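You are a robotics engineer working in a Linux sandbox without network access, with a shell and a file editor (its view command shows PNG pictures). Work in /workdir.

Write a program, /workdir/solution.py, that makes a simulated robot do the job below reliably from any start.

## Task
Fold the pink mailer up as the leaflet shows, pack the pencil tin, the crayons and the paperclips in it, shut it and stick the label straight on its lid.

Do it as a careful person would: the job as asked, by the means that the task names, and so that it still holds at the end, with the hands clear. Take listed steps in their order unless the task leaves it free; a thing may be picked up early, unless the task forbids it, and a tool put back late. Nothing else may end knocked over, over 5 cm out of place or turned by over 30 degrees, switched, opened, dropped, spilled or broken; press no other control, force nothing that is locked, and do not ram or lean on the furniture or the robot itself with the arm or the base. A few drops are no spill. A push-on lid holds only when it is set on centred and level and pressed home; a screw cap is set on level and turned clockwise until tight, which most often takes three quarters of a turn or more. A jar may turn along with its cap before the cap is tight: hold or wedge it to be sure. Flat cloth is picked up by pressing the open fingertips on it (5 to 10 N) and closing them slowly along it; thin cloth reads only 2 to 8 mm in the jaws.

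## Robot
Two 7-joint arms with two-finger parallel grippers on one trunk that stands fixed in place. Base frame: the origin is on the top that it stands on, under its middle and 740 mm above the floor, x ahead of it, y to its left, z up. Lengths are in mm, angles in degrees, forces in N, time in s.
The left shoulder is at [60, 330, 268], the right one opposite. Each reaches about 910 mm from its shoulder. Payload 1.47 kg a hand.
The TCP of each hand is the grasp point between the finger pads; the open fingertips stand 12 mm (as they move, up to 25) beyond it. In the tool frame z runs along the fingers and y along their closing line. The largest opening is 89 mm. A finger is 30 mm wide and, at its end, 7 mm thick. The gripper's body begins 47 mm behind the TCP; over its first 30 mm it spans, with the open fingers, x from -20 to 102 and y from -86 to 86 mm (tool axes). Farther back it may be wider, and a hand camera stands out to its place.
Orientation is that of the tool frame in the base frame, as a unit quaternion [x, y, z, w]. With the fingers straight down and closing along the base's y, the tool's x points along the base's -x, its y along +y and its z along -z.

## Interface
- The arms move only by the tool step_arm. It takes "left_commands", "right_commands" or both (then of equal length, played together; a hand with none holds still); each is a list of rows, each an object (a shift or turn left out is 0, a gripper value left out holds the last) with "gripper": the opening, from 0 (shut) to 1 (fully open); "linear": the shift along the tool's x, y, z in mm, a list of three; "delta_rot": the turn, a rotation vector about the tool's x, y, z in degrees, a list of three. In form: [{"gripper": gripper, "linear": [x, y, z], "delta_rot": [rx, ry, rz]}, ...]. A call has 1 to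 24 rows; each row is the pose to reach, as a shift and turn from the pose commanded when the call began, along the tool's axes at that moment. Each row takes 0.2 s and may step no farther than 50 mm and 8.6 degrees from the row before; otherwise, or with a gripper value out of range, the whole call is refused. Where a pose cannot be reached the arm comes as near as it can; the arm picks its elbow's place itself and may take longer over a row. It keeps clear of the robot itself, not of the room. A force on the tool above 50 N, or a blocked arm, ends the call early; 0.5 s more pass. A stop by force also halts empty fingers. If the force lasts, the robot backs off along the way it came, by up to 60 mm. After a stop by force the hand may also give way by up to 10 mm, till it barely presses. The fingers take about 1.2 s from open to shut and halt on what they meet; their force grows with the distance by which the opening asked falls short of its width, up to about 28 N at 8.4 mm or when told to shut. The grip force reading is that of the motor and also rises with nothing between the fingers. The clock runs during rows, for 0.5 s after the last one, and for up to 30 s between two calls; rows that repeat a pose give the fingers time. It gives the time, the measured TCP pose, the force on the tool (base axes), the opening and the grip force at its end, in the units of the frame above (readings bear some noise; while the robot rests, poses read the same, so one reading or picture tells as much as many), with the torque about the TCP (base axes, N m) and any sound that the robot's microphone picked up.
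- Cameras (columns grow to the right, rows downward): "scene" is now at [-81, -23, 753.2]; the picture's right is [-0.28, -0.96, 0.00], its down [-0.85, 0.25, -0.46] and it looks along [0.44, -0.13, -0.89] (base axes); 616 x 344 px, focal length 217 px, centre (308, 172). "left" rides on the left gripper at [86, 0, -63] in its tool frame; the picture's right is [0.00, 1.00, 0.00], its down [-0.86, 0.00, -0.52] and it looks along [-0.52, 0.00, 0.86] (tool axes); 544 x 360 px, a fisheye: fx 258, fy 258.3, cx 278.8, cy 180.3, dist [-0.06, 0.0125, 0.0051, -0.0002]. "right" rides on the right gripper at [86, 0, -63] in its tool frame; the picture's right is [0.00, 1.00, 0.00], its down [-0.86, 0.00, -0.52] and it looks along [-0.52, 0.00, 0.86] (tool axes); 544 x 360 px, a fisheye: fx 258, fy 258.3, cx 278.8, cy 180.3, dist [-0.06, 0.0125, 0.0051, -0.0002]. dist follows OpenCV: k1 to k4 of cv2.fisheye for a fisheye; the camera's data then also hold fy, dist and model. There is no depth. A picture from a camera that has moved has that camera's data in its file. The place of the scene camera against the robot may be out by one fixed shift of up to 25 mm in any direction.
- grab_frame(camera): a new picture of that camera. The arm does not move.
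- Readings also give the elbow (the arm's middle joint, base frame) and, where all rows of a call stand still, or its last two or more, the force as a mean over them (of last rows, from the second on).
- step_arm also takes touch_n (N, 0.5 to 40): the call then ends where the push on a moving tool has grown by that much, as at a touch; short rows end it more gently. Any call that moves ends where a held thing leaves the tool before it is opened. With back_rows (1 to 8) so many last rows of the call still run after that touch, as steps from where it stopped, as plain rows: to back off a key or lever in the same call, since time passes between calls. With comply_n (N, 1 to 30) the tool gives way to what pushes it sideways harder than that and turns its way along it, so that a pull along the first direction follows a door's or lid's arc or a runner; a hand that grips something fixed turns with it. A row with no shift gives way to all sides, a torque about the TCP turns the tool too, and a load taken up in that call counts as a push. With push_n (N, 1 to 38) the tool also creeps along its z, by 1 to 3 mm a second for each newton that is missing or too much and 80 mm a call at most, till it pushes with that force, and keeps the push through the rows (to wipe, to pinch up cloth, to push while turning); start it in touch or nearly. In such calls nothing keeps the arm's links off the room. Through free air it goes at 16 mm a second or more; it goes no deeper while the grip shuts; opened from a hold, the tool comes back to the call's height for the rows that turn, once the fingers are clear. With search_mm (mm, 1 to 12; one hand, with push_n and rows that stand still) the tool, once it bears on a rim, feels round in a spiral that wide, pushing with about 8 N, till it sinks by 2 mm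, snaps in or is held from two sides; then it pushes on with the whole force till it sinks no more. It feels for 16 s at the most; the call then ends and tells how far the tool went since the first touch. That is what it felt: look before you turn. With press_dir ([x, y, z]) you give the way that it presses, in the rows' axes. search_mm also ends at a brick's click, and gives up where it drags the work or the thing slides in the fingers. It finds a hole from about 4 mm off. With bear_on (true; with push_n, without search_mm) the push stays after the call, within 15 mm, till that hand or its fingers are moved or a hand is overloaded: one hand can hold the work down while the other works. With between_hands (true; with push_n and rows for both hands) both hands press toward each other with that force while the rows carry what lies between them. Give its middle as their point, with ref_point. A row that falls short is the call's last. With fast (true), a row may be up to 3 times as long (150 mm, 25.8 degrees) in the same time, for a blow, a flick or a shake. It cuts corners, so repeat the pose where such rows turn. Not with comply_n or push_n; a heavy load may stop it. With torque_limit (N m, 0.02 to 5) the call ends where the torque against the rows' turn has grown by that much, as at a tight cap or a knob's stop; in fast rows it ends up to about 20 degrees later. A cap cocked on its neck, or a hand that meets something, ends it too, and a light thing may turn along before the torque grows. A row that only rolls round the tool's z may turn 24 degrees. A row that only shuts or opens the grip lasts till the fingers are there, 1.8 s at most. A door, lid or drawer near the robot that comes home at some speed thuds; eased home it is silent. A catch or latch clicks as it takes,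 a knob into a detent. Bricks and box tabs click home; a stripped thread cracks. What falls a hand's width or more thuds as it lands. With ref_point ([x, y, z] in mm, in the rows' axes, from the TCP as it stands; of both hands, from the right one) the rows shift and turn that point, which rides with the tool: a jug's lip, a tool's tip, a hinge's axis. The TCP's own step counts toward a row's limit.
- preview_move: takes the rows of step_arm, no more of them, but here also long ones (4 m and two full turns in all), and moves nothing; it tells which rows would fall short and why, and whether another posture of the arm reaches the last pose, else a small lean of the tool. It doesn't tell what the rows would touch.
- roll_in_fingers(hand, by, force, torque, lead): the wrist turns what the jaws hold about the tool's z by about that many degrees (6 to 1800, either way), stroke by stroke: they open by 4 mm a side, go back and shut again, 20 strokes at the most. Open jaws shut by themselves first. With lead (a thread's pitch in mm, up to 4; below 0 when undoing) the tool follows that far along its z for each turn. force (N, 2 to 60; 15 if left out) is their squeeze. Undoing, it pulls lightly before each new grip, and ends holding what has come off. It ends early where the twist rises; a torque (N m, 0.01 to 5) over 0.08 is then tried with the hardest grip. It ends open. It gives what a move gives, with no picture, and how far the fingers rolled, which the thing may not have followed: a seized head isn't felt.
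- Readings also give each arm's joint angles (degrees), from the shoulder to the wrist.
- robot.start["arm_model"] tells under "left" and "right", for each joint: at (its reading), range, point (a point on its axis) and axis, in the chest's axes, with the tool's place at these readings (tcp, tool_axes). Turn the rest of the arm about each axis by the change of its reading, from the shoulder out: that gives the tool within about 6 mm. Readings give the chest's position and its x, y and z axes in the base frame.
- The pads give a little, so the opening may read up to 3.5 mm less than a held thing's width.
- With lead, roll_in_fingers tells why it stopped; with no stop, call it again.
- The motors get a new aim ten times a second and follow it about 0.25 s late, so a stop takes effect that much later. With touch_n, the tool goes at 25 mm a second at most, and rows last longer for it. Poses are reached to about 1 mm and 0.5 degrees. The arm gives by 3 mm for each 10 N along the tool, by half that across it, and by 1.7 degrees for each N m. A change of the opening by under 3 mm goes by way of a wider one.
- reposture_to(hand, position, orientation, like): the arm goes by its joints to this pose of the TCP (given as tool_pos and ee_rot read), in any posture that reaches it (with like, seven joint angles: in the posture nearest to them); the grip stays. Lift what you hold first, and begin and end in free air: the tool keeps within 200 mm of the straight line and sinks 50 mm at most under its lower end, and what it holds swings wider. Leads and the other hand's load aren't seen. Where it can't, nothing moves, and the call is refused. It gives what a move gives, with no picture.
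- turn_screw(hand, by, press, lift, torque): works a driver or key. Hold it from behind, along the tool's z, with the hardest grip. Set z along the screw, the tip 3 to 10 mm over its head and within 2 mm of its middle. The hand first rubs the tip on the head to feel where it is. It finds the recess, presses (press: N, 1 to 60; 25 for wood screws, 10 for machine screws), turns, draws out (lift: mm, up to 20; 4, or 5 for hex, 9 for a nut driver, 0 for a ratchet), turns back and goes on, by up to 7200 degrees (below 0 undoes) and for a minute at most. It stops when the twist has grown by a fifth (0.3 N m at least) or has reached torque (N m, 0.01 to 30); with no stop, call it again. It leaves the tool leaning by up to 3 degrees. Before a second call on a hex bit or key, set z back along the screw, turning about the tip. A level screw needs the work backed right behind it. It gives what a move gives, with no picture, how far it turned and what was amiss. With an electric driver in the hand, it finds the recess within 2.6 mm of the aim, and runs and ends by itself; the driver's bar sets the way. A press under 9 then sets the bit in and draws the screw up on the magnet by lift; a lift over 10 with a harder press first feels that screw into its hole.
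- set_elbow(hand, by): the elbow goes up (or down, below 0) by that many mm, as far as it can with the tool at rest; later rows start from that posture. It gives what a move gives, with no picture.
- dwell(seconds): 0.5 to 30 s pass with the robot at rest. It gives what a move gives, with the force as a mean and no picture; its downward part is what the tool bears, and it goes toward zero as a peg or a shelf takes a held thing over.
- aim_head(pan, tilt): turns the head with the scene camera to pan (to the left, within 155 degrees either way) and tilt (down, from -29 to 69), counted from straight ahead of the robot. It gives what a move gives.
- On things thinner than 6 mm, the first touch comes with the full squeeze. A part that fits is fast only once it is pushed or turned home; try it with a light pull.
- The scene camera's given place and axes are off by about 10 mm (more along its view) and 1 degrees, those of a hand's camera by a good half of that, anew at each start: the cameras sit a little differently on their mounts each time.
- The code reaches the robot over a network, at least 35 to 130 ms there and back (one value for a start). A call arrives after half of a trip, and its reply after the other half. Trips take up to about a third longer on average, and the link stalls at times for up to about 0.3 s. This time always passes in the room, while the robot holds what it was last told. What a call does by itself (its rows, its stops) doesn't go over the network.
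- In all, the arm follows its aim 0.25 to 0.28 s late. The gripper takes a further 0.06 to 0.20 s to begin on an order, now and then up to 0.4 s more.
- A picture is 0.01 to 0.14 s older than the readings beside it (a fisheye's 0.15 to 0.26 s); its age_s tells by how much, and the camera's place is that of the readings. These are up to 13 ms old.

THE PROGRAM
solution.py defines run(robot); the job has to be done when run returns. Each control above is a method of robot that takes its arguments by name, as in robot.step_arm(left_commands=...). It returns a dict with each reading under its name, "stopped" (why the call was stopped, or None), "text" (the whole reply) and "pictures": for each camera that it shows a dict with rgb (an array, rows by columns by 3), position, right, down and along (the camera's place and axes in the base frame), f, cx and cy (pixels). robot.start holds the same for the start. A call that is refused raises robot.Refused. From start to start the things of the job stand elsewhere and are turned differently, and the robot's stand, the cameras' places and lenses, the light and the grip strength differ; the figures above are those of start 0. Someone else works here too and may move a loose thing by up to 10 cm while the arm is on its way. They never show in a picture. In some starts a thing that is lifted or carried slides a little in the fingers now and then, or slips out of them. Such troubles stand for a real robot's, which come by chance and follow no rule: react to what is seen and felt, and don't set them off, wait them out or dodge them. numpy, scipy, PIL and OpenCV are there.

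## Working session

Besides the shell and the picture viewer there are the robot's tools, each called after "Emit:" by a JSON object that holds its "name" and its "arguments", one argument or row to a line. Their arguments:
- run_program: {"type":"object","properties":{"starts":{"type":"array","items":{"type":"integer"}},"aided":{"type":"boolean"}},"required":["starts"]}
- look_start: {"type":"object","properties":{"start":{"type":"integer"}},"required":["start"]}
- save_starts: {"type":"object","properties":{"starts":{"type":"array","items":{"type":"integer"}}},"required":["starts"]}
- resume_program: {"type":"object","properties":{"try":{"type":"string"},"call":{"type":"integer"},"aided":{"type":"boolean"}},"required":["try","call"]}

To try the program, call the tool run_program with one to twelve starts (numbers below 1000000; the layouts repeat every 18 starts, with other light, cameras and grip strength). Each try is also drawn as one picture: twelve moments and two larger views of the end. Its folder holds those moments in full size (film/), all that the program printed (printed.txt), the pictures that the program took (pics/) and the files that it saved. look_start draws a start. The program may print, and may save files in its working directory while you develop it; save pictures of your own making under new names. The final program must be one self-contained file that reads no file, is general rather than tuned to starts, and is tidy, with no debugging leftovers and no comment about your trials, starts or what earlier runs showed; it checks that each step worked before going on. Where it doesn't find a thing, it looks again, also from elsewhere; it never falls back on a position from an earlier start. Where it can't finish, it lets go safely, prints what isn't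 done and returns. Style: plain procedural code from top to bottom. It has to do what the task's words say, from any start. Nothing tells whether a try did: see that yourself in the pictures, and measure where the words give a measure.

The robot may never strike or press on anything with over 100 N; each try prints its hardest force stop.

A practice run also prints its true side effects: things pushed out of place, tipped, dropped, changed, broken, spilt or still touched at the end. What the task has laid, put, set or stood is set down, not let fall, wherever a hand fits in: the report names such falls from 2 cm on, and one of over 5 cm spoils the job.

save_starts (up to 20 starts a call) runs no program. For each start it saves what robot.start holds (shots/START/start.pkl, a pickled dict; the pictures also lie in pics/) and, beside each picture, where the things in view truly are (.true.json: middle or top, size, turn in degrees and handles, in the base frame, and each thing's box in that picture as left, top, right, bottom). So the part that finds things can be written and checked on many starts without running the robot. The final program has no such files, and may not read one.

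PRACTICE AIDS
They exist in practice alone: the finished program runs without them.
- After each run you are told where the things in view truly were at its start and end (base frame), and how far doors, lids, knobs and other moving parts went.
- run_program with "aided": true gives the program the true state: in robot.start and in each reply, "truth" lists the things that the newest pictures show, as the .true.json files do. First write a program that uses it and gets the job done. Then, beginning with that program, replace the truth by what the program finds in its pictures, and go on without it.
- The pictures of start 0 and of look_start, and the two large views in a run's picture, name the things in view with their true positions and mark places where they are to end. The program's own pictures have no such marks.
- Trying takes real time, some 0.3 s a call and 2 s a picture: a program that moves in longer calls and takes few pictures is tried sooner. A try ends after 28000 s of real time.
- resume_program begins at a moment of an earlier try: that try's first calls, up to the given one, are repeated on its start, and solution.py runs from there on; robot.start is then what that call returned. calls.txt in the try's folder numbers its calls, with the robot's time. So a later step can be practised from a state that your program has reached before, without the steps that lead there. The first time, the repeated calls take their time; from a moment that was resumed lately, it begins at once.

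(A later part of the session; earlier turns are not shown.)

Emit:
{"name": "run_program", "arguments": {
  "starts": [112,102,67,104,106,107],
  "aided": true
}}

```text
start 112: the program ran to its end; ended at 1007 s after 573 calls; force stops 0; side effects: none; picture: runs/077_start112/film.png
truly, at the start (base frame, mm): pink mailer middle [289.0, 190.0, 2.0], turned 61.0 degrees; pencil tin middle [89.0, -86.0, 8.0], turned 82.0 degrees; pink mailer inside top [285.0, 192.0, 3.0], turned 61.0 degrees; crayons middle [286.0, -124.0, 9.0], turned 153.0 degrees; paperclips middle [244.0, -292.0, 8.0], turned -160.0 degrees; label middle [146.0, 538.0, 75.0], turned 68.0 degrees; pink mailer left front ear middle [312.0, 24.0, 2.0], turned to -0.0 degrees (shut 90.0, open 0.0); pink mailer right inner wall middle [397.0, 389.0, 2.0], turned to 0.0 degrees (shut 90.0, open 0.0); pink mailer front wall middle [377.0, 141.0, 2.0], turned to 0.0 degrees (shut 90.0, open 0.0); pink mailer right wall top middle [378.0, 354.0, 2.0], turned to 0.0 degrees (shut 90.0, open 0.0); pink mailer right outer wall middle [358.0, 318.0, 2.0], turned to -0.0 degrees (shut 90.0, open 0.0); pink mailer right back ear middle [265.0, 355.0, 2.0], turned to 0.0 degrees (shut 90.0, open 0.0); pink mailer left outer wall middle [219.0, 62.0, 2.0], turned to -0.0 degrees (shut 90.0, open 0.0); pink mailer left wall top middle [199.0, 26.0, 2.0], turned to 0.0 degrees (shut 90.0, open 0.0); pink mailer right front ear middle [441.0, 260.0, 2.0], turned to -0.0 degrees (shut 90.0, open 0.0); pink mailer left inner wall middle [180.0, -9.0, 2.0], turned to 0.0 degrees (shut 90.0, open 0.0)
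truly, at the end (base frame, mm): label middle [146.0, 538.0, 75.0], turned 68.0 degrees; pink mailer right wall top middle [350.0, 155.0, 77.0], turned to 81.9 degrees (shut 90.0, open 0.0); pink mailer right outer wall middle [350.0, 158.0, 39.0], turned to 89.7 degrees (shut 90.0, open 0.0); pink mailer right inner wall middle [350.0, 151.0, 41.0], turned to 97.5 degrees (shut 90.0, open 0.0); pink mailer right lid wing middle [350.0, 142.0, 46.0], turned to 99.3 degrees (shut 90.0, open 0.0); pink mailer left wall top middle [365.0, -55.0, 77.0], turned to 81.9 degrees (shut 90.0, open 0.0); pink mailer lid middle [357.0, 50.0, 74.0], turned to 91.1 degrees (shut 90.0, open 0.0); pink mailer left outer wall middle [365.0, -58.0, 39.0], turned to 89.7 degrees (shut 90.0, open 0.0); pink mailer front wall middle [421.0, 54.0, 39.0], turned to 89.3 degrees (shut 90.0, open 0.0); pink mailer tuck flap middle [418.0, 54.0, 38.0], turned to 88.6 degrees (shut 90.0, open 0.0); pink mailer left inner wall middle [364.0, -51.0, 41.0], turned to 97.5 degrees (shut 90.0, open 0.0)
truly, parts that move: pink mailer left front ear turns from 90 (shut) to 0 (open) degrees: -0 at the start, -6.2 to 148.9 on the way, 89.6 at the end; pink mailer right inner wall turns from 90 (shut) to 0 (open) degrees: 0 at the start, 0 to 109 on the way, 97.5 at the end; pink mailer front wall turns from 90 (shut) to 0 (open) degrees: 0 at the start, 0 to 138.9 on the way, 89.3 at the end; pink mailer right wall top turns from 90 (shut) to 0 (open) degrees: 0 at the start, 0 to 99.4 on the way, 81.9 at the end; pink mailer right outer wall turns from 90 (shut) to 0 (open) degrees: -0 at the start, -0.1 to 92.2 on the way, 89.7 at the end; pink mailer right back ear turns from 90 (shut) to 0 (open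) degrees: 0 at the start, -73.3 to 153.5 on the way, 89.6 at the end; pink mailer left outer wall turns from 90 (shut) to 0 (open) degrees: -0 at the start, -0.1 to 90.4 on the way, 89.7 at the end; pink mailer left wall top turns from 90 (shut) to 0 (open) degrees: 0 at the start, 0 to 81.9 on the way, 81.9 at the end
The mailer is folded, packed, shut and labelled.

start 102: the program ran to its end; ended at 579 s after 318 calls; force stops 0; side effects: none; picture: runs/077_start102/film.png
truly, at the start (base frame, mm): pink mailer middle [243.0, 150.0, 2.0], turned 61.0 degrees; pencil tin middle [34.0, -206.0, 8.0], turned 162.0 degrees; pink mailer inside top [239.0, 152.0, 3.0], turned 61.0 degrees; crayons middle [194.0, -182.0, 9.0], turned 3.0 degrees; paperclips middle [346.0, -170.0, 8.0], turned 34.0 degrees; pink mailer left front ear middle [264.0, -16.0, 2.0], turned to -0.0 degrees (shut 90.0, open 0.0); pink mailer front wall middle [331.0, 100.0, 2.0], turned to 0.0 degrees (shut 90.0, open 0.0); pink mailer right inner wall middle [354.0, 348.0, 2.0], turned to 0.0 degrees (shut 90.0, open 0.0); pink mailer right wall top middle [334.0, 313.0, 2.0], turned to 0.0 degrees (shut 90.0, open 0.0); pink mailer right outer wall middle [314.0, 277.0, 2.0], turned to -0.0 degrees (shut 90.0, open 0.0); pink mailer right front ear middle [395.0, 218.0, 2.0], turned to -0.0 degrees (shut 90.0, open 0.0); pink mailer left outer wall middle [171.0, 22.0, 2.0], turned to -0.0 degrees (shut 90.0, open 0.0); pink mailer right back ear middle [221.0, 316.0, 2.0], turned to 0.0 degrees (shut 90.0, open 0.0); pink mailer left wall top middle [151.0, -13.0, 2.0], turned to 0.0 degrees (shut 90.0, open 0.0); pink mailer left inner wall middle [131.0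, -48.0, 2.0], turned to 0.0 degrees (shut 90.0, open 0.0); pink mailer right lid wing middle [128.0, 358.0, 2.0], turned to 0.0 degrees (shut 90.0, open 0.0)
truly, at the end (base frame, mm): pink mailer middle [353.0, 121.0, 2.0], turned 94.0 degrees; pencil tin middle [34.0, -206.0, 8.0], turned 162.0 degrees; pink mailer inside top [349.0, 120.0, 3.0], turned 94.0 degrees; crayons middle [312.0, -296.0, 9.0], turned 3.0 degrees; paperclips middle [346.0, -170.0, 8.0], turned 34.0 degrees; label middle [126.0, 480.0, 75.0], turned 76.0 degrees; pink mailer left lid wing middle [296.0, -9.0, 139.0], turned to 0.2 degrees (shut 90.0, open 0.0); pink mailer left wall top middle [360.0, 16.0, 77.0], turned to 84.9 degrees (shut 90.0, open 0.0); pink mailer left outer wall middle [360.0, 12.0, 39.0], turned to 89.7 degrees (shut 90.0, open 0.0); pink mailer tuck flap middle [288.0, 116.0, 235.0], turned to 0.6 degrees (shut 90.0, open 0.0); pink mailer lid middle [288.0, 116.0, 139.0], turned to 0.4 degrees (shut 90.0, open 0.0)
truly, parts that move: pink mailer left front ear turns from 90 (shut) to 0 (open) degrees: -0 at the start, -5.9 to 148.8 on the way, 89.6 at the end; pink mailer front wall turns from 90 (shut) to 0 (open) degrees: 0 at the start, 0 to 138.7 on the way, 90.1 at the end; pink mailer right inner wall turns from 90 (shut) to 0 (open) degrees: 0 at the start, 0 to 108.9 on the way, 97.7 at the end; pink mailer right wall top turns from 90 (shut) to 0 (open) degrees: 0 at the start, 0 to 98.9 on the way, 81.7 at the end; pink mailer right outer wall turns from 90 (shut) to 0 (open) degrees: -0 at the start, -0.1 to 90.3 on the way, 89.7 at the end; pink mailer right front ear turns from 90 (shut) to 0 (open) degrees: -0 at the start, -5.9 to 149.6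 on the way, 89.6 at the end; pink mailer left outer wall turns from 90 (shut) to 0 (open) degrees: -0 at the start, -0.2 to 90.4 on the way, 89.7 at the end; pink mailer right back ear turns from 90 (shut) to 0 (open) degrees: 0 at the start, -73 to 156.8 on the way, 89.6 at the end
Stopped: the left arm found no way to its work. Not done: packing it, shutting it, sticking the label on.

start 67: the program ran to its end; ended at 1085 s after 606 calls; force stops 0; side effects: order pencils was dropped, not set down; order crayons was dropped, not set down; order clips was dropped, not set down; pencil tin was let fall 7 cm into its place; crayons was let fall 9 cm into its place; paperclips was let fall 11 cm into its place; picture: runs/077_start67/film.png
truly, at the start (base frame, mm): pink mailer middle [278.0, 188.0, 2.0], turned 75.0 degrees; pencil tin middle [94.0, -230.0, 8.0], turned 175.0 degrees; pink mailer inside top [274.0, 189.0, 3.0], turned 75.0 degrees; crayons middle [279.0, -212.0, 9.0], turned 172.0 degrees; paperclips middle [333.0, -125.0, 8.0], turned -100.0 degrees; label middle [48.0, 537.0, 75.0], turned 59.0 degrees; pink mailer right inner wall middle [336.0, 407.0, 2.0], turned to 0.0 degrees (shut 90.0, open 0.0); pink mailer right wall top middle [326.0, 368.0, 2.0], turned to 0.0 degrees (shut 90.0, open 0.0); pink mailer right front ear middle [409.0, 292.0, 2.0], turned to -0.0 degrees (shut 90.0, open 0.0); pink mailer right outer wall middle [315.0, 329.0, 2.0], turned to -0.0 degrees (shut 90.0, open 0.0); pink mailer right back ear middle [215.0, 343.0, 2.0], turned to 0.0 degrees (shut 90.0, open 0.0); pink mailer left front ear middle [341.0, 33.0, 2.0], turned to -0.0 degrees (shut 90.0, open 0.0); pink mailer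 front wall middle [376.0, 162.0, 2.0], turned to 0.0 degrees (shut 90.0, open 0.0); pink mailer right lid wing middle [115.0, 360.0, 2.0], turned to 0.0 degrees (shut 90.0, open 0.0); pink mailer left outer wall middle [241.0, 47.0, 2.0], turned to -0.0 degrees (shut 90.0, open 0.0); pink mailer left wall top middle [231.0, 7.0, 2.0], turned to 0.0 degrees (shut 90.0, open 0.0)
truly, at the end (base frame, mm): label middle [48.0, 537.0, 75.0], turned 59.0 degrees; pink mailer right wall top middle [350.0, 154.0, 77.0], turned to 85.1 degrees (shut 90.0, open 0.0); pink mailer right outer wall middle [350.0, 157.0, 39.0], turned to 89.7 degrees (shut 90.0, open 0.0); pink mailer right inner wall middle [350.0, 150.0, 40.0], turned to 94.3 degrees (shut 90.0, open 0.0); pink mailer right lid wing middle [350.0, 142.0, 46.0], turned to 97.6 degrees (shut 90.0, open 0.0); pink mailer left wall top middle [365.0, -56.0, 77.0], turned to 87.6 degrees (shut 90.0, open 0.0); pink mailer lid middle [357.0, 49.0, 74.0], turned to 91.1 degrees (shut 90.0, open 0.0); pink mailer left outer wall middle [366.0, -60.0, 39.0], turned to 89.6 degrees (shut 90.0, open 0.0); pink mailer front wall middle [422.0, 53.0, 39.0], turned to 89.3 degrees (shut 90.0, open 0.0); pink mailer tuck flap middle [419.0, 53.0, 38.0], turned to 88.6 degrees (shut 90.0, open 0.0); pink mailer left inner wall middle [365.0, -52.0, 40.0], turned to 91.9 degrees (shut 90.0, open 0.0)
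truly, parts that move: pink mailer right inner wall turns from 90 (shut) to 0 (open) degrees: 0 at the start, 0 to 135.4 on the way, 94.3 at the end; pink mailer right wall top turns from 90 (shut) to 0 (open) degrees: 0 at the start, 0 to 87.6 on the way, 85.1 at the end; pink mailer right front ear turns from 90 (shut) to 0 (open) degrees: -0 at the start, -5.2 to 149.1 on the way, 89.6 at the end; pink mailer right outer wall turns from 90 (shut) to 0 (open) degrees: -0 at the start, -0.1 to 90.4 on the way, 89.7 at the end; pink mailer right back ear turns from 90 (shut) to 0 (open) degrees: 0 at the start, -73.8 to 154.6 on the way, 89.6 at the end; pink mailer left front ear turns from 90 (shut) to 0 (open) degrees: -0 at the start, -5.2 to 149.1 on the way, 89.6 at the end; pink mailer front wall turns from 90 (shut) to 0 (open) degrees: 0 at the start, 0 to 138.3 on the way, 89.3 at the end; pink mailer right lid wing turns from 90 (shut) to 0 (open) degrees: 0 at the start, 0 to 168.5 on the way, 97.6 at the end
The mailer is folded, packed, shut and labelled.

start 104: the program ran to its end; ended at 916 s after 520 calls; force stops 0; side effects: none; picture: runs/077_start104/film.png
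truly, at the start (base frame, mm): pink mailer middle [277.0, -150.0, 2.0], turned 108.0 degrees; pencil tin middle [93.0, -507.0, 8.0], turned 59.0 degrees; pink mailer inside top [273.0, -151.0, 3.0], turned 108.0 degrees; crayons middle [209.0, -488.0, 9.0], turned -61.0 degrees; paperclips middle [311.0, -505.0, 8.0], turned 15.0 degrees; label middle [94.0, 139.0, 75.0], turned 76.0 degrees; pink mailer front wall middle [373.0, -118.0, 2.0], turned to 0.0 degrees (shut 90.0, open 0.0); pink mailer right front ear middle [330.0, 8.0, 2.0], turned to -0.0 degrees (shut 90.0, open 0.0); pink mailer left front ear middle [414.0, -246.0, 2.0], turned to -0.0 degrees (shut 90.0, open 0.0); pink mailer right outer wall middle [231.0, -11.0, 2.0], turned to -0.0 degrees (shut 90.0, open 0.0); pink mailer left outer wall middle [322.0, -289.0, 2.0], turned to -0.0 degrees (shut 90.0, open 0.0); pink mailer right wall top middle [218.0, 27.0, 2.0], turned to 0.0 degrees (shut 90.0, open 0.0); pink mailer left wall top middle [335.0, -328.0, 2.0], turned to 0.0 degrees (shut 90.0, open 0.0); pink mailer right inner wall middle [206.0, 66.0, 2.0], turned to 0.0 degrees (shut 90.0, open 0.0); pink mailer back wall middle [180.0, -182.0, 2.0], turned to -0.0 degrees (shut 90.0, open 0.0); pink mailer left inner wall middle [348.0, -366.0, 2.0], turned to 0.0 degrees (shut 90.0, open 0.0)
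truly, at the end (base frame, mm): label middle [94.0, 139.0, 75.0], turned 76.0 degrees; pink mailer left wall top middle [351.0, -153.0, 77.0], turned to 82.4 degrees (shut 90.0, open 0.0); pink mailer left outer wall middle [350.0, -156.0, 39.0], turned to 89.7 degrees (shut 90.0, open 0.0); pink mailer left inner wall middle [351.0, -149.0, 40.0], turned to 97.0 degrees (shut 90.0, open 0.0); pink mailer left lid wing middle [351.0, -141.0, 46.0], turned to 97.1 degrees (shut 90.0, open 0.0); pink mailer right wall top middle [367.0, 57.0, 77.0], turned to 90.6 degrees (shut 90.0, open 0.0); pink mailer lid middle [359.0, -48.0, 74.0], turned to 91.0 degrees (shut 90.0, open 0.0); pink mailer right outer wall middle [367.0, 61.0, 39.0], turned to 89.6 degrees (shut 90.0, open 0.0); pink mailer right inner wall middle [367.0, 53.0, 39.0], turned to 88.9 degrees (shut 90.0, open 0.0); pink mailer front wall middle [423.0, -53.0, 39.0], turned to 89.3 degrees (shut 90.0, open 0.0); pink mailer right lid wing middle [365.0, 44.0, 46.0], turned to 100.0 degrees (shut 90.0, open 0.0)
truly, parts that move: pink mailer front wall turns from 90 (shut) to 0 (open) degrees: 0 at the start, 0 to 138.8 on the way, 89.3 at the end; pink mailer right front ear turns from 90 (shut) to 0 (open) degrees: -0 at the start, -6 to 149.8 on the way, 89.6 at the end; pink mailer left front ear turns from 90 (shut) to 0 (open) degrees: -0 at the start, -6 to 150.1 on the way, 89.6 at the end; pink mailer right outer wall turns from 90 (shut) to 0 (open) degrees: -0 at the start, -0.2 to 90.4 on the way, 89.6 at the end; pink mailer left outer wall turns from 90 (shut) to 0 (open) degrees: -0 at the start, -0.1 to 92.7 on the way, 89.7 at the end; pink mailer right wall top turns from 90 (shut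) to 0 (open) degrees: 0 at the start, 0 to 99.5 on the way, 90.6 at the end; pink mailer left wall top turns from 90 (shut) to 0 (open) degrees: 0 at the start, 0 to 98.8 on the way, 82.4 at the end; pink mailer right inner wall turns from 90 (shut) to 0 (open) degrees: 0 at the start, 0 to 109.2 on the way, 88.9 at the end
The mailer is folded, packed, shut and labelled.

start 106: the program ran to its end; ended at 912 s after 538 calls; force stops 0; side effects: order pencils was dropped, not set down; order crayons was dropped, not set down; order clips was dropped, not set down; pencil tin was let fall 7 cm into its place; crayons was let fall 9 cm into its place; paperclips was let fall 11 cm into its place; picture: runs/077_start106/film.png
truly, at the start (base frame, mm): pink mailer middle [246.0, -178.0, 2.0], turned 75.0 degrees; pencil tin middle [188.0, -563.0, 8.0], turned 171.0 degrees; pink mailer inside top [242.0, -177.0, 3.0], turned 75.0 degrees; crayons middle [101.0, -664.0, 9.0], turned 150.0 degrees; paperclips middle [313.0, -427.0, 8.0], turned -11.0 degrees; label middle [23.0, 141.0, 75.0], turned 54.0 degrees; pink mailer right front ear middle [378.0, -75.0, 2.0], turned to -0.0 degrees (shut 90.0, open 0.0); pink mailer right wall top middle [295.0, 2.0, 2.0], turned to 0.0 degrees (shut 90.0, open 0.0); pink mailer right outer wall middle [284.0, -37.0, 2.0], turned to -0.0 degrees (shut 90.0, open 0.0); pink mailer right inner wall middle [306.0, 41.0, 2.0], turned to 0.0 degrees (shut 90.0, open 0.0); pink mailer front wall middle [344.0, -205.0, 2.0], turned to 0.0 degrees (shut 90.0, open 0.0); pink mailer right back ear middle [184.0, -23.0, 2.0], turned to 0.0 degrees (shut 90.0, open 0.0); pink mailer back wall middle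 [148.0, -151.0, 2.0], turned to -0.0 degrees (shut 90.0, open 0.0); pink mailer right lid wing middle [84.0, -4.0, 2.0], turned to 0.0 degrees (shut 90.0, open 0.0); pink mailer left front ear middle [307.0, -334.0, 2.0], turned to -0.0 degrees (shut 90.0, open 0.0)
truly, at the end (base frame, mm): pink mailer middle [258.0, -128.0, 2.0], turned 83.0 degrees; pencil tin middle [235.0, -94.0, 28.0], turned -91.0 degrees; pink mailer inside top [254.0, -127.0, 3.0], turned 83.0 degrees; crayons middle [249.0, -94.0, 12.0], turned -3.0 degrees; paperclips middle [249.0, -156.0, 11.0], turned -6.0 degrees; label middle [23.0, 141.0, 75.0], turned 54.0 degrees; pink mailer tuck flap middle [205.0, -122.0, 211.0], turned to 78.6 degrees (shut 90.0, open 0.0); pink mailer lid middle [180.0, -119.0, 138.0], turned to -1.3 degrees (shut 90.0, open 0.0); pink mailer right lid wing middle [195.0, 6.0, 138.0], turned to 0.1 degrees (shut 90.0, open 0.0); pink mailer right wall top middle [271.0, -23.0, 77.0], turned to 84.9 degrees (shut 90.0, open 0.0); pink mailer front wall middle [322.0, -135.0, 39.0], turned to 90.1 degrees (shut 90.0, open 0.0); pink mailer left lid wing middle [165.0, -243.0, 138.0], turned to -0.7 degrees (shut 90.0, open 0.0); pink mailer left wall top middle [246.0, -232.0, 77.0], turned to 87.3 degrees (shut 90.0, open 0.0); pink mailer right inner wall middle [270.0, -27.0, 40.0], turned to 94.6 degrees (shut 90.0, open 0.0); pink mailer right front ear middle [305.0, -28.0, 38.0], turned to 89.6 degrees (shut 90.0, open 0.0); pink mailer right outer wall middle [271.0, -20.0, 39.0], turned to 89.6 degrees (shut 90.0, open 0.0)
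truly, parts that move: pink mailer right front ear turns from 90 (shut) to 0 (open) degrees: -0 at the start, -6 to 146.7 on the way, 89.6 at the end; pink mailer right wall top turns from 90 (shut) to 0 (open) degrees: 0 at the start, 0 to 87.3 on the way, 84.9 at the end; pink mailer right outer wall turns from 90 (shut) to 0 (open) degrees: -0 at the start, -0.2 to 90.4 on the way, 89.6 at the end; pink mailer right inner wall turns from 90 (shut) to 0 (open) degrees: 0 at the start, 0 to 132 on the way, 94.6 at the end; pink mailer front wall turns from 90 (shut) to 0 (open) degrees: 0 at the start, 0 to 138.8 on the way, 90.1 at the end; pink mailer right back ear turns from 90 (shut) to 0 (open) degrees: 0 at the start, -72.9 to 161.2 on the way, 89.5 at the end; pink mailer back wall turns from 90 (shut) to 0 (open) degrees: -0 at the start, -0.8 to 160.6 on the way, 84.3 at the end; pink mailer right lid wing turns from 90 (shut) to 0 (open) degrees: 0 at the start, -0.7 to 2.9 on the way, 0.1 at the end
Stopped: the pencil tin could not be packed. Not done: packing it, shutting it, sticking the label on.

start 107: the program ran to its end; ended at 889 s after 494 calls; force stops 0; side effects: none; picture: runs/077_start107/film.png
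truly, at the start (base frame, mm): pink mailer middle [282.0, 176.0, 2.0], turned 97.0 degrees; pencil tin middle [300.0, -136.0, 8.0], turned -1.0 degrees; pink mailer inside top [278.0, 175.0, 3.0], turned 97.0 degrees; crayons middle [2.0, -213.0, 9.0], turned 77.0 degrees; paperclips middle [222.0, -237.0, 8.0], turned -174.0 degrees; label middle [163.0, 598.0, 75.0], turned 79.0 degrees; pink mailer left front ear middle [397.0, 55.0, 2.0], turned to -0.0 degrees (shut 90.0, open 0.0); pink mailer left inner wall middle [309.0, -50.0, 2.0], turned to 0.0 degrees (shut 90.0, open 0.0); pink mailer left wall top middle [304.0, -10.0, 2.0], turned to 0.0 degrees (shut 90.0, open 0.0); pink mailer left outer wall middle [299.0, 31.0, 2.0], turned to -0.0 degrees (shut 90.0, open 0.0); pink mailer right front ear middle [366.0, 321.0, 2.0], turned to -0.0 degrees (shut 90.0, open 0.0); pink mailer right inner wall middle [255.0, 401.0, 2.0], turned to 0.0 degrees (shut 90.0, open 0.0); pink mailer right wall top middle [260.0, 361.0, 2.0], turned to 0.0 degrees (shut 90.0, open 0.0); pink mailer right outer wall middle [265.0, 321.0, 2.0], turned to -0.0 degrees (shut 90.0, open 0.0); pink mailer front wall middle [383.0, 188.0, 2.0], turned to 0.0 degrees (shut 90.0, open 0.0); pink mailer left back ear middle [198.0, 31.0, 2.0], turned to 0.0 degrees (shut 90.0, open 0.0)
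truly, at the end (base frame, mm): label middle [163.0, 598.0, 75.0], turned 79.0 degrees; pink mailer right wall top middle [348.0, 155.0, 77.0], turned to 85.8 degrees (shut 90.0, open 0.0); pink mailer right outer wall middle [348.0, 158.0, 39.0], turned to 89.7 degrees (shut 90.0, open 0.0); pink mailer right inner wall middle [349.0, 151.0, 40.0], turned to 93.6 degrees (shut 90.0, open 0.0); pink mailer right lid wing middle [348.0, 142.0, 46.0], turned to 100.4 degrees (shut 90.0, open 0.0); pink mailer left wall top middle [361.0, -55.0, 77.0], turned to 82.3 degrees (shut 90.0, open 0.0); pink mailer lid middle [354.0, 50.0, 74.0], turned to 91.1 degrees (shut 90.0, open 0.0); pink mailer left outer wall middle [361.0, -58.0, 39.0], turned to 89.7 degrees (shut 90.0, open 0.0); pink mailer front wall middle [419.0, 54.0, 39.0], turned to 89.3 degrees (shut 90.0, open 0.0); pink mailer tuck flap middle [416.0, 54.0, 38.0], turned to 88.6 degrees (shut 90.0, open 0.0); pink mailer left inner wall middle [361.0, -51.0, 40.0], turned to 97.1 degrees (shut 90.0, open 0.0)
truly, parts that move: pink mailer left front ear turns from 90 (shut) to 0 (open) degrees: -0 at the start, -6.2 to 147.4 on the way, 89.6 at the end; pink mailer left inner wall turns from 90 (shut) to 0 (open) degrees: 0 at the start, 0 to 110.1 on the way, 97.1 at the end; pink mailer left wall top turns from 90 (shut) to 0 (open) degrees: 0 at the start, 0 to 82.3 on the way, 82.3 at the end; pink mailer left outer wall turns from 90 (shut) to 0 (open) degrees: -0 at the start, -0.1 to 90.2 on the way, 89.7 at the end; pink mailer right front ear turns from 90 (shut) to 0 (open) degrees: -0 at the start, -6.2 to 150.2 on the way, 89.6 at the end; pink mailer right inner wall turns from 90 (shut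) to 0 (open) degrees: 0 at the start, 0 to 131.6 on the way, 93.6 at the end; pink mailer right wall top turns from 90 (shut) to 0 (open) degrees: 0 at the start, 0 to 88.3 on the way, 85.8 at the end; pink mailer right outer wall turns from 90 (shut) to 0 (open) degrees: -0 at the start, -0.1 to 90.4 on the way, 89.7 at the end
The mailer is folded, packed, shut and labelled.
```

```bash
cd /workdir; grep -h "hold_floor\|feel_edge\|prise" runs/077_*/out.txt | grep -A2 hold_floor | cut -c1-100 | grep -v "^--" ; tail -14 runs/077_start102/out.txt | cut -c1-210; for s in 67 106; do echo == $s; awk '/roll_side/{c++} c>=2' runs/077_start$s/out.txt | sed -E 's/ d\([-0-9.,]*\)//' | cut -c1-90 | grep -v "crease_t\|see_mail\|take_front" | head -44; done
```

```text
#39 76s hold_floor -1 d(2,-0,0.0)  R[-1.6,1.9,29.6]
#54 96s feel_edge left bite7 z1.3 d(2,-1,0.1)  L[0.9,-10.9,-0.4] R[-1.4,2.0,28.7]
#56 101s prise left ok d(1,-1,0.2) F20 R[-1.6,1.5,28.5]
#39 76s hold_floor 1 d(0,1,-0.0)  L[1.6,2.6,30.4]
#54 96s feel_edge right bite7 z1.0 d(0,-0,-0.1)  L[1.9,2.8,30.8] R[-0.2,-10.6,-0.4]
#56 102s prise right ok d(0,0,-0.2) F21 L[0.3,3.7,31.5]
#60 100s hold_floor 1 d(-1,-1,0.0)  L[2.3,4.6,29.8]
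#77 124s feel_edge right bite9 z0.6 d(-1,-0,0.0)  L[2.0,4.5,29.5] R[-2.9,-16.8,0.2]
#79 129s prise right ok d(-1,0,0.1) F20 L[2.8,6.1,31.4]
#38 77s hold_floor -1 d(4,-3,0.1)  R[-1.0,4.4,29.7]
#54 98s feel_edge left bite7 z0.7 d(1,-1,0.2)  L[1.6,-12.3,-0.2] R[-0.6,4.3,28.6]
#56 104s prise left ok d(1,-1,0.2) F21 R[-2.0,4.4,29.1]
#87 152s hold_floor -1 d(0,1,0.0)  R[-2.2,1.8,29.8]
#104 176s feel_edge left bite10 z1.4 d(-0,1,0.3)  L[0.2,-12.1,-0.2] R[-1.6,1.5,29.4]
#106 181s prise left ok d(-0,1,0.4) F20 R[-1.4,2.3,29.0]
#64 118s hold_floor -1 d(-0,1,0.1)  R[-1.3,1.5,30.2]
#80 141s feel_edge left bite9 z1.4 d(-1,1,0.2)  L[1.0,-12.0,-0.3] R[-1.5,2.7,29.9]
#82 146s prise left ok d(-0,2,0.5) F20 R[-1.5,3.5,29.4]
  #298 REFUSED reposture_to it found no way there; nothing moved [ 339. -295.  137.] [62. 59.  0. 42. 11. 84. 64.]
  #299 EXTRA {'left hand out of reach, approached as far as the arm can': 'row 7 (row 7: the arm would meet the other arm; short by 7.0 mm and 0.0 degrees)'}
  #301 REFUSED reposture_to it found no way there; nothing moved [ 339. -295.  137.] [62. 59.  0. 42. 11. 84. 64.]
  #302 EXTRA {'left hand out of reach, approached as far as the arm can': 'row 9 (row 9: the arm would meet the other arm; short by 10.0 mm and 0.0 degrees)'}
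  #304 REFUSED reposture_to it found no way there; nothing moved [ 339. -295.  137.] [62. 59.  0. 42. 11. 84. 64.]
  #305 EXTRA {'left hand out of reach, approached as far as the arm can': 'row 12 (row 12: the arm would meet the other arm; short by 16.0 mm and 1.0 degrees)'}
  #308 REFUSED reposture_to it found no way there; nothing moved [ 339. -295.  137.] [62. 59.  0. 42. 11. 84. 64.]
  #309 EXTRA {'left hand out of reach, approached as far as the arm can': 'row 7 (row 7: the arm would meet the other arm; short by 5.0 mm and 0.0 degrees)'}
  #311 REFUSED reposture_to it found no way there; nothing moved [ 339. -295.  137.] [62. 59.  0. 42. 11. 84. 64.]
  #312 EXTRA {'left hand out of reach, approached as far as the arm can': 'row 8 (row 8: the arm would meet the other arm; short by 17.0 mm and 0.0 degrees)'}
Stopped: the left arm found no way to its work. Not done: packing it, shutting it, sticking the label on.
  #315 EXTRA {'left hand out of reach, approached as far as the arm can': 'row 1 (row 1: the arm is stretched; short by 32.0 mm and 0.0 degrees)'}
  #318 EXTRA {'right hand out of reach, approached as far as the arm can': 'row 2 (row 2: the arm would meet the other arm; short by 6.0 mm and 0.0 degrees)'}
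end 579 real 875 cpu 39
== 67
#280 545s roll_side 1 +fe90 +o90 +t87 +i92 
#296 564s plan_grasp crayo left lean12 66 s35  
#303 575s spot crayo ok q0.87 e(-0,0,-0)  
#312 590s slide_in_fingers crayo 4  
FAULT drop inside
#320 599s spot crayo ok q0.86 e(0,1,-0)  
#320 599s plan_grasp crayo left lean19 80 s-22  
#326 607s spot crayo ok q0.54 e(-1,1,-0)  
#333 619s slide_in_fingers crayo 2  
#340 629s pack crayo at[33.  5. 12.] yaw-89 tilt0  
#340 629s plan_grasp paper left lean12 66 s35  
#346 640s spot paper ok q0.93 e(1,0,0)  
#354 653s slide_in_fingers paper 4  
  #356 EXTRA {'heard': 'thud'}
FAULT drop inside
#362 662s spot paper ok q0.69 e(2,-2,-0)  
#362 662s plan_grasp paper left lean19 80 s-44  
#368 670s spot paper ok q0.56 e(0,0,2)  
  #373 posture left [ 35.   1.  -3. 127.  12.  69.  30.] got [59.0, 0.9, -26.9, 126.8, 12.
#375 684s slide_in_fingers paper 2  
#382 694s pack paper at[-29.   5.  11.] yaw88 tilt0  
#382 694s plan_grasp penci left lean28 66 s14 ASIDE274,-180  
#390 708s spot penci ok q0.88 e(-3,1,-1)  
#401 725s spot penci ok q0.90 e(3,0,0)  
#401 725s plan_grasp penci left lean12 66 s35  
#407 741s spot penci ok q0.77 e(-1,1,1)  
#416 756s slide_in_fingers penci 2  
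FAULT drop inside
#424 764s spot penci ok q0.76 e(-0,11,0)  
#424 764s plan_grasp penci left lean19 80 s-79  
#431 777s spot penci ok q0.61 e(-4,25,1) L-4 
#435 782s spot penci ok q0.58 e(-4,25,0)  
#435 782s plan_grasp penci left lean19 80 s-79  
#440 788s spot penci ok q0.58 e(-7,8,-1)  
#448 802s spot penci ok q0.57 e(-4,9,-1) B87 L-2 
#448 802s plan_grasp penci left lean2 80 s-93  
#455 815s spot penci ok q0.70 e(6,-5,-0)  
#459 820s spot penci ok q0.71 e(6,-5,-0)  
#459 820s plan_grasp penci left lean2 80 s-98  
#465 831s spot penci ok q0.75 e(1,2,-0) z20  
#469 836s spot penci ok q0.74 e(1,2,-0) z20  
#469 836s plan_grasp penci left lean12 80 s-82  
#474 843s spot penci ok q0.59 e(-5,18,-0)  
#478 848s spot penci ok q0.59 e(-5,18,-0)  
== 106
#314 590s roll_side -1 z2 tilt2 -fe90 -o90 -t89 -i91 +i94 
#330 609s plan_grasp crayo right lean12 66 s35  
#336 616s spot crayo ok q0.92 e(0,1,-1)  
#344 630s slide_in_fingers crayo 0  
  #346 EXTRA {'heard': 'thud'}
FAULT drop inside
#352 639s spot crayo ok q0.86 e(-1,0,-0)  
#352 639s plan_grasp crayo right lean19 80 s4  
#358 647s spot crayo ok q0.52 e(-3,2,-1)  
#365 660s slide_in_fingers crayo 0  
#372 670s pack crayo at[32.  6. 12.] yaw-89 tilt0  
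#372 670s plan_grasp paper right lean12 66 s35  
#378 678s spot paper ok q0.56 e(0,-0,-1)  
#386 692s slide_in_fingers paper 2  
  #388 EXTRA {'heard': 'thud'}
FAULT drop inside
#394 700s spot paper ok q0.70 e(0,-1,1)  
#394 700s plan_grasp paper right lean19 80 s-36  
#400 708s spot paper ok q0.56 e(-1,0,2)  
#407 719s slide_in_fingers paper 2  
#414 729s pack paper at[-30.   1.  11.] yaw-92 tilt0  
#414 729s plan_grasp penci right lean19 66 s33  
#420 736s spot penci ok q0.91 e(0,-1,0)  
#428 748s slide_in_fingers penci 2  
FAULT drop inside
#436 757s spot penci ok q1.00 e(0,2,-1) z20  
#436 757s plan_grasp penci left lean19 80 s-24  
#443 770s spot penci ok q0.62 e(-2,12,0) L-4 
#447 775s spot penci ok q0.62 e(-2,13,0)  
#447 775s plan_grasp penci left lean19 80 s-56  
#452 781s spot penci ok q0.89 e(7,-88,-81) z62  
#456 786s spot penci ok q0.87 e(7,-88,-83) z62  
#462 799s tip_flat penci L-2 
#464 800s spot penci ok q0.84 e(-1,13,-0)  
#464 800s plan_grasp penci right lean12 66 s-78  
#471 812s spot penci ok q0.58 e(-3,-33,-0) z20 z5 tilt3 L-4 
#475 817s spot penci ok q0.61 e(-2,-33,-1) z20 z4 tilt3  
#475 817s plan_grasp penci right lean12 66 s-54 z4 tilt3  
#480 826s spot penci ok q0.79 e(1,23,-0) L-1 
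#484 831s spot penci ok q0.78 e(1,23,-0)  
#484 831s plan_grasp penci right lean19 80 s-93  
#491 843s spot penci ok q0.77 e(-0,-3,1) z20 L-4 
#495 848s spot penci ok q0.78 e(-0,-3,1) z20  
#495 848s plan_grasp penci right lean12 66 s-76  
```

```bash
cd /workdir && cat b && cat f && wc -l dev/*.py && grep -n "^def " dev/job.py
```

```text
#!/bin/bash
cd /workdir; f=""; for x in "$@"; do f="$f dev/$x.py"; done; cat $f > solution.py; python dev/lint.py; date +%H:%M:%S
#!/bin/bash
cd /workdir; echo "$@" | tr ' ' '\n' | OMP_NUM_THREADS=1 OPENBLAS_NUM_THREADS=1 xargs -P2 -n1 python dev/fake.py 2>&1 | sort -n | sed -E 's/ (miss|robot|arm)@break_long[^ ]*//g; s/ box@lower_lid[^ ]*//; s/plan_peeling \([^)]*\)//; s/ real .*//'
    20 dev/berth.py
    20 dev/cam.py
   413 dev/core.py
   102 dev/dbg.py
    82 dev/dbg_old.py
    14 dev/dist.py
    19 dev/e1.py
    31 dev/e2.py
    24 dev/e3.py
    23 dev/e4.py
    28 dev/e5.py
    11 dev/ed.py
    21 dev/env.py
    85 dev/fake.py
  1333 dev/job.py
   385 dev/job_old.py
    17 dev/lg.py
   146 dev/lib0.py
     8 dev/lint.py
    25 dev/lk.py
    10 dev/mont.py
    18 dev/rolls.py
   267 dev/see.py
    10 dev/ser.py
  1722 dev/sol_062.py
  1798 dev/sol_063.py
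  1836 dev/sol_065.py
  1981 dev/sol_071.py
  1993 dev/sol_072.py
  1930 dev/sol_075.py
    16 dev/t1.py
    11 dev/t2.py
    10 dev/t3.py
    12 dev/t4.py
    16 dev/t5.py
    14 dev/t6.py
    13 dev/t7.py
    11 dev/t8.py
    32 dev/vis.py
    12 dev/x1.py
    36 dev/x2.py
    26 dev/x3.py
    53 dev/x4.py
    29 dev/x5.py
     6 dev/x6.py
    18 dev/x7.py
    33 dev/x8.py
    14 dev/zz.py
 14734 total
5:def look(*cameras):
10:def survey(swing=6):
16:def locate(views, shape, guesses, turns=(0,), reaches=(8, 5, 3), calibrate=False):
26:def locate_goods(name, views):
40:def spot(name, views, calibrate=False):
60:def find(name, views, calibrate=False):
69:def find_leaflet(views):
86:def leaflet_ahead():
90:def look_over_table():
110:def colour_cover(views, colour, place, faces):
115:def pink_cover(views, place, folds):
119:def trace_mailer(views):
128:def see_mailer(side, *gauged):
160:def on_mailer(*path):
164:def offset(waypoint, by):
168:def above(waypoint, height):
172:def leaning(toward, angle, camera):
177:def hand_on(side):
182:def tip_height(hand):
188:def pushing(point, normal, axes):
195:def front_flap(side):
199:def side_flap(side, v):
203:def on_edge(flap, angle, lean, opening=OPEN, depth=0.0, bite=0.0):
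213:def on_front_wall(u, lean=0.0, floor=0.0, wall=90.0):
220:def behind_lid(side, angle):
230:def on_back(side, angle, radius):
237:def behind_ear(side, end, angle):
247:def ear_path(side, name):
257:def under_side(side, radius, angle, lean=25, opening=60):
263:def astride_side(side, u, z, lean, opening):
269:def lid_frames(lid, tuck):
275:def on_tuck_flap(side, lid, tuck, opening, back=0):
280:def behind_wing(side, angle):
286:def over_lid(side, lid, radius, lean, opening):
292:def tucking(side, lid, tuck, lean, reach=45):
302:def hold_down(hand, point, axes, newtons):
309:def hold_floor(side):
326:def hold_flap(side):
334:def let_up(hand, height=130):
340:def step_aside(side):
345:def holds_card(hand):
349:def take_front_wall(side, lean=4):
363:def leave_front_wall(side):
368:def overbend(hand, path, seconds):
377:def table_edge():
382:def moved_to(place, path):
386:def creasing(side):
390:def slide_to(x, y, yaw, bend):
397:def inner_place(side, aside=0, berth=176):
405:def folding_work(side, whole=True):
419:def space_needed(work):
426:def swept(way, rim, middles, radii):
432:def choose_workplace(side):
460:def clear_away(balls):
471:def drag_blank(goal):
481:def choose_pivot():
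488:def turn_blank():
515:def feel_edge(hand, flap, newtons):
535:def reach_flap(hand, flap, afterwards):
539:def prise(hand, flap, newtons):
552:def raise_front_wall(side):
584:def move_to_workplace(side, way):
592:def break_long_creases(side):
613:def raise_back_wall(side):
629:def crease_back_wall(side):
649:def push_in_ear(side, name):
660:def fold_ears_at(side, names):
670:def fold_ears(side, *names):
678:def raise_side(side, v):
697:def right_lid(side):
707:def press_tabs_home(side):
721:def roll_side(side):
752:def draw_in(side, place):
758:def fold_mailer():
802:def holding(lean, roll=0.0):
808:def slots_for(name, lean):
815:def shoulder_berth(hand, swing):
821:def swing_from(name, hand):
827:def obstacles(name):
834:def approach(grasp, opening):
841:def way_aside(name, hand, keep_free):
860:def plan_grasp(name, caution, keep_free):
892:def in_mailer(name):
896:def is_packed(name, view, leeway):
904:def holds_goods(hand):
908:def has_moved(before, after):
913:def slide_in_fingers(name, plan):
920:def take(name, plan):
936:def carry_to(hand, goal):
941:def fetch(name, plan):
961:def set_down(hand, goal, leeway):
973:def lay(name, plan, slack):
986:def open_way(name, ways):
996:def reach_for(name, options):
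1008:def tip_flat(name):
1019:def drag_out(name):
1036:def carry_over(name, attempt, keep_free=None):
1056:def pack(name):
1061:def pack_goods():
1068:def crease_tuck_flap(side):
1089:def fold_wing(side):
1104:def hold_ridge(side):
1113:def lower_lid(side):
1134:def press_lid_home(side):
1146:def shut_mailer():
1180:def on_label(frame, corner, pitch, camera, opening=0, back=0):
1186:def label_place():
1191:def laying(corner, camera, droop, opening=0, back=0):
1197:def plan_peeling():
1211:def peel_label():
1239:def see_label(side, height, droop):
1254:def lay_label():
1283:def stick_label():
1300:def start_up(robot):
1311:def let_go():
1320:def run(robot):
```

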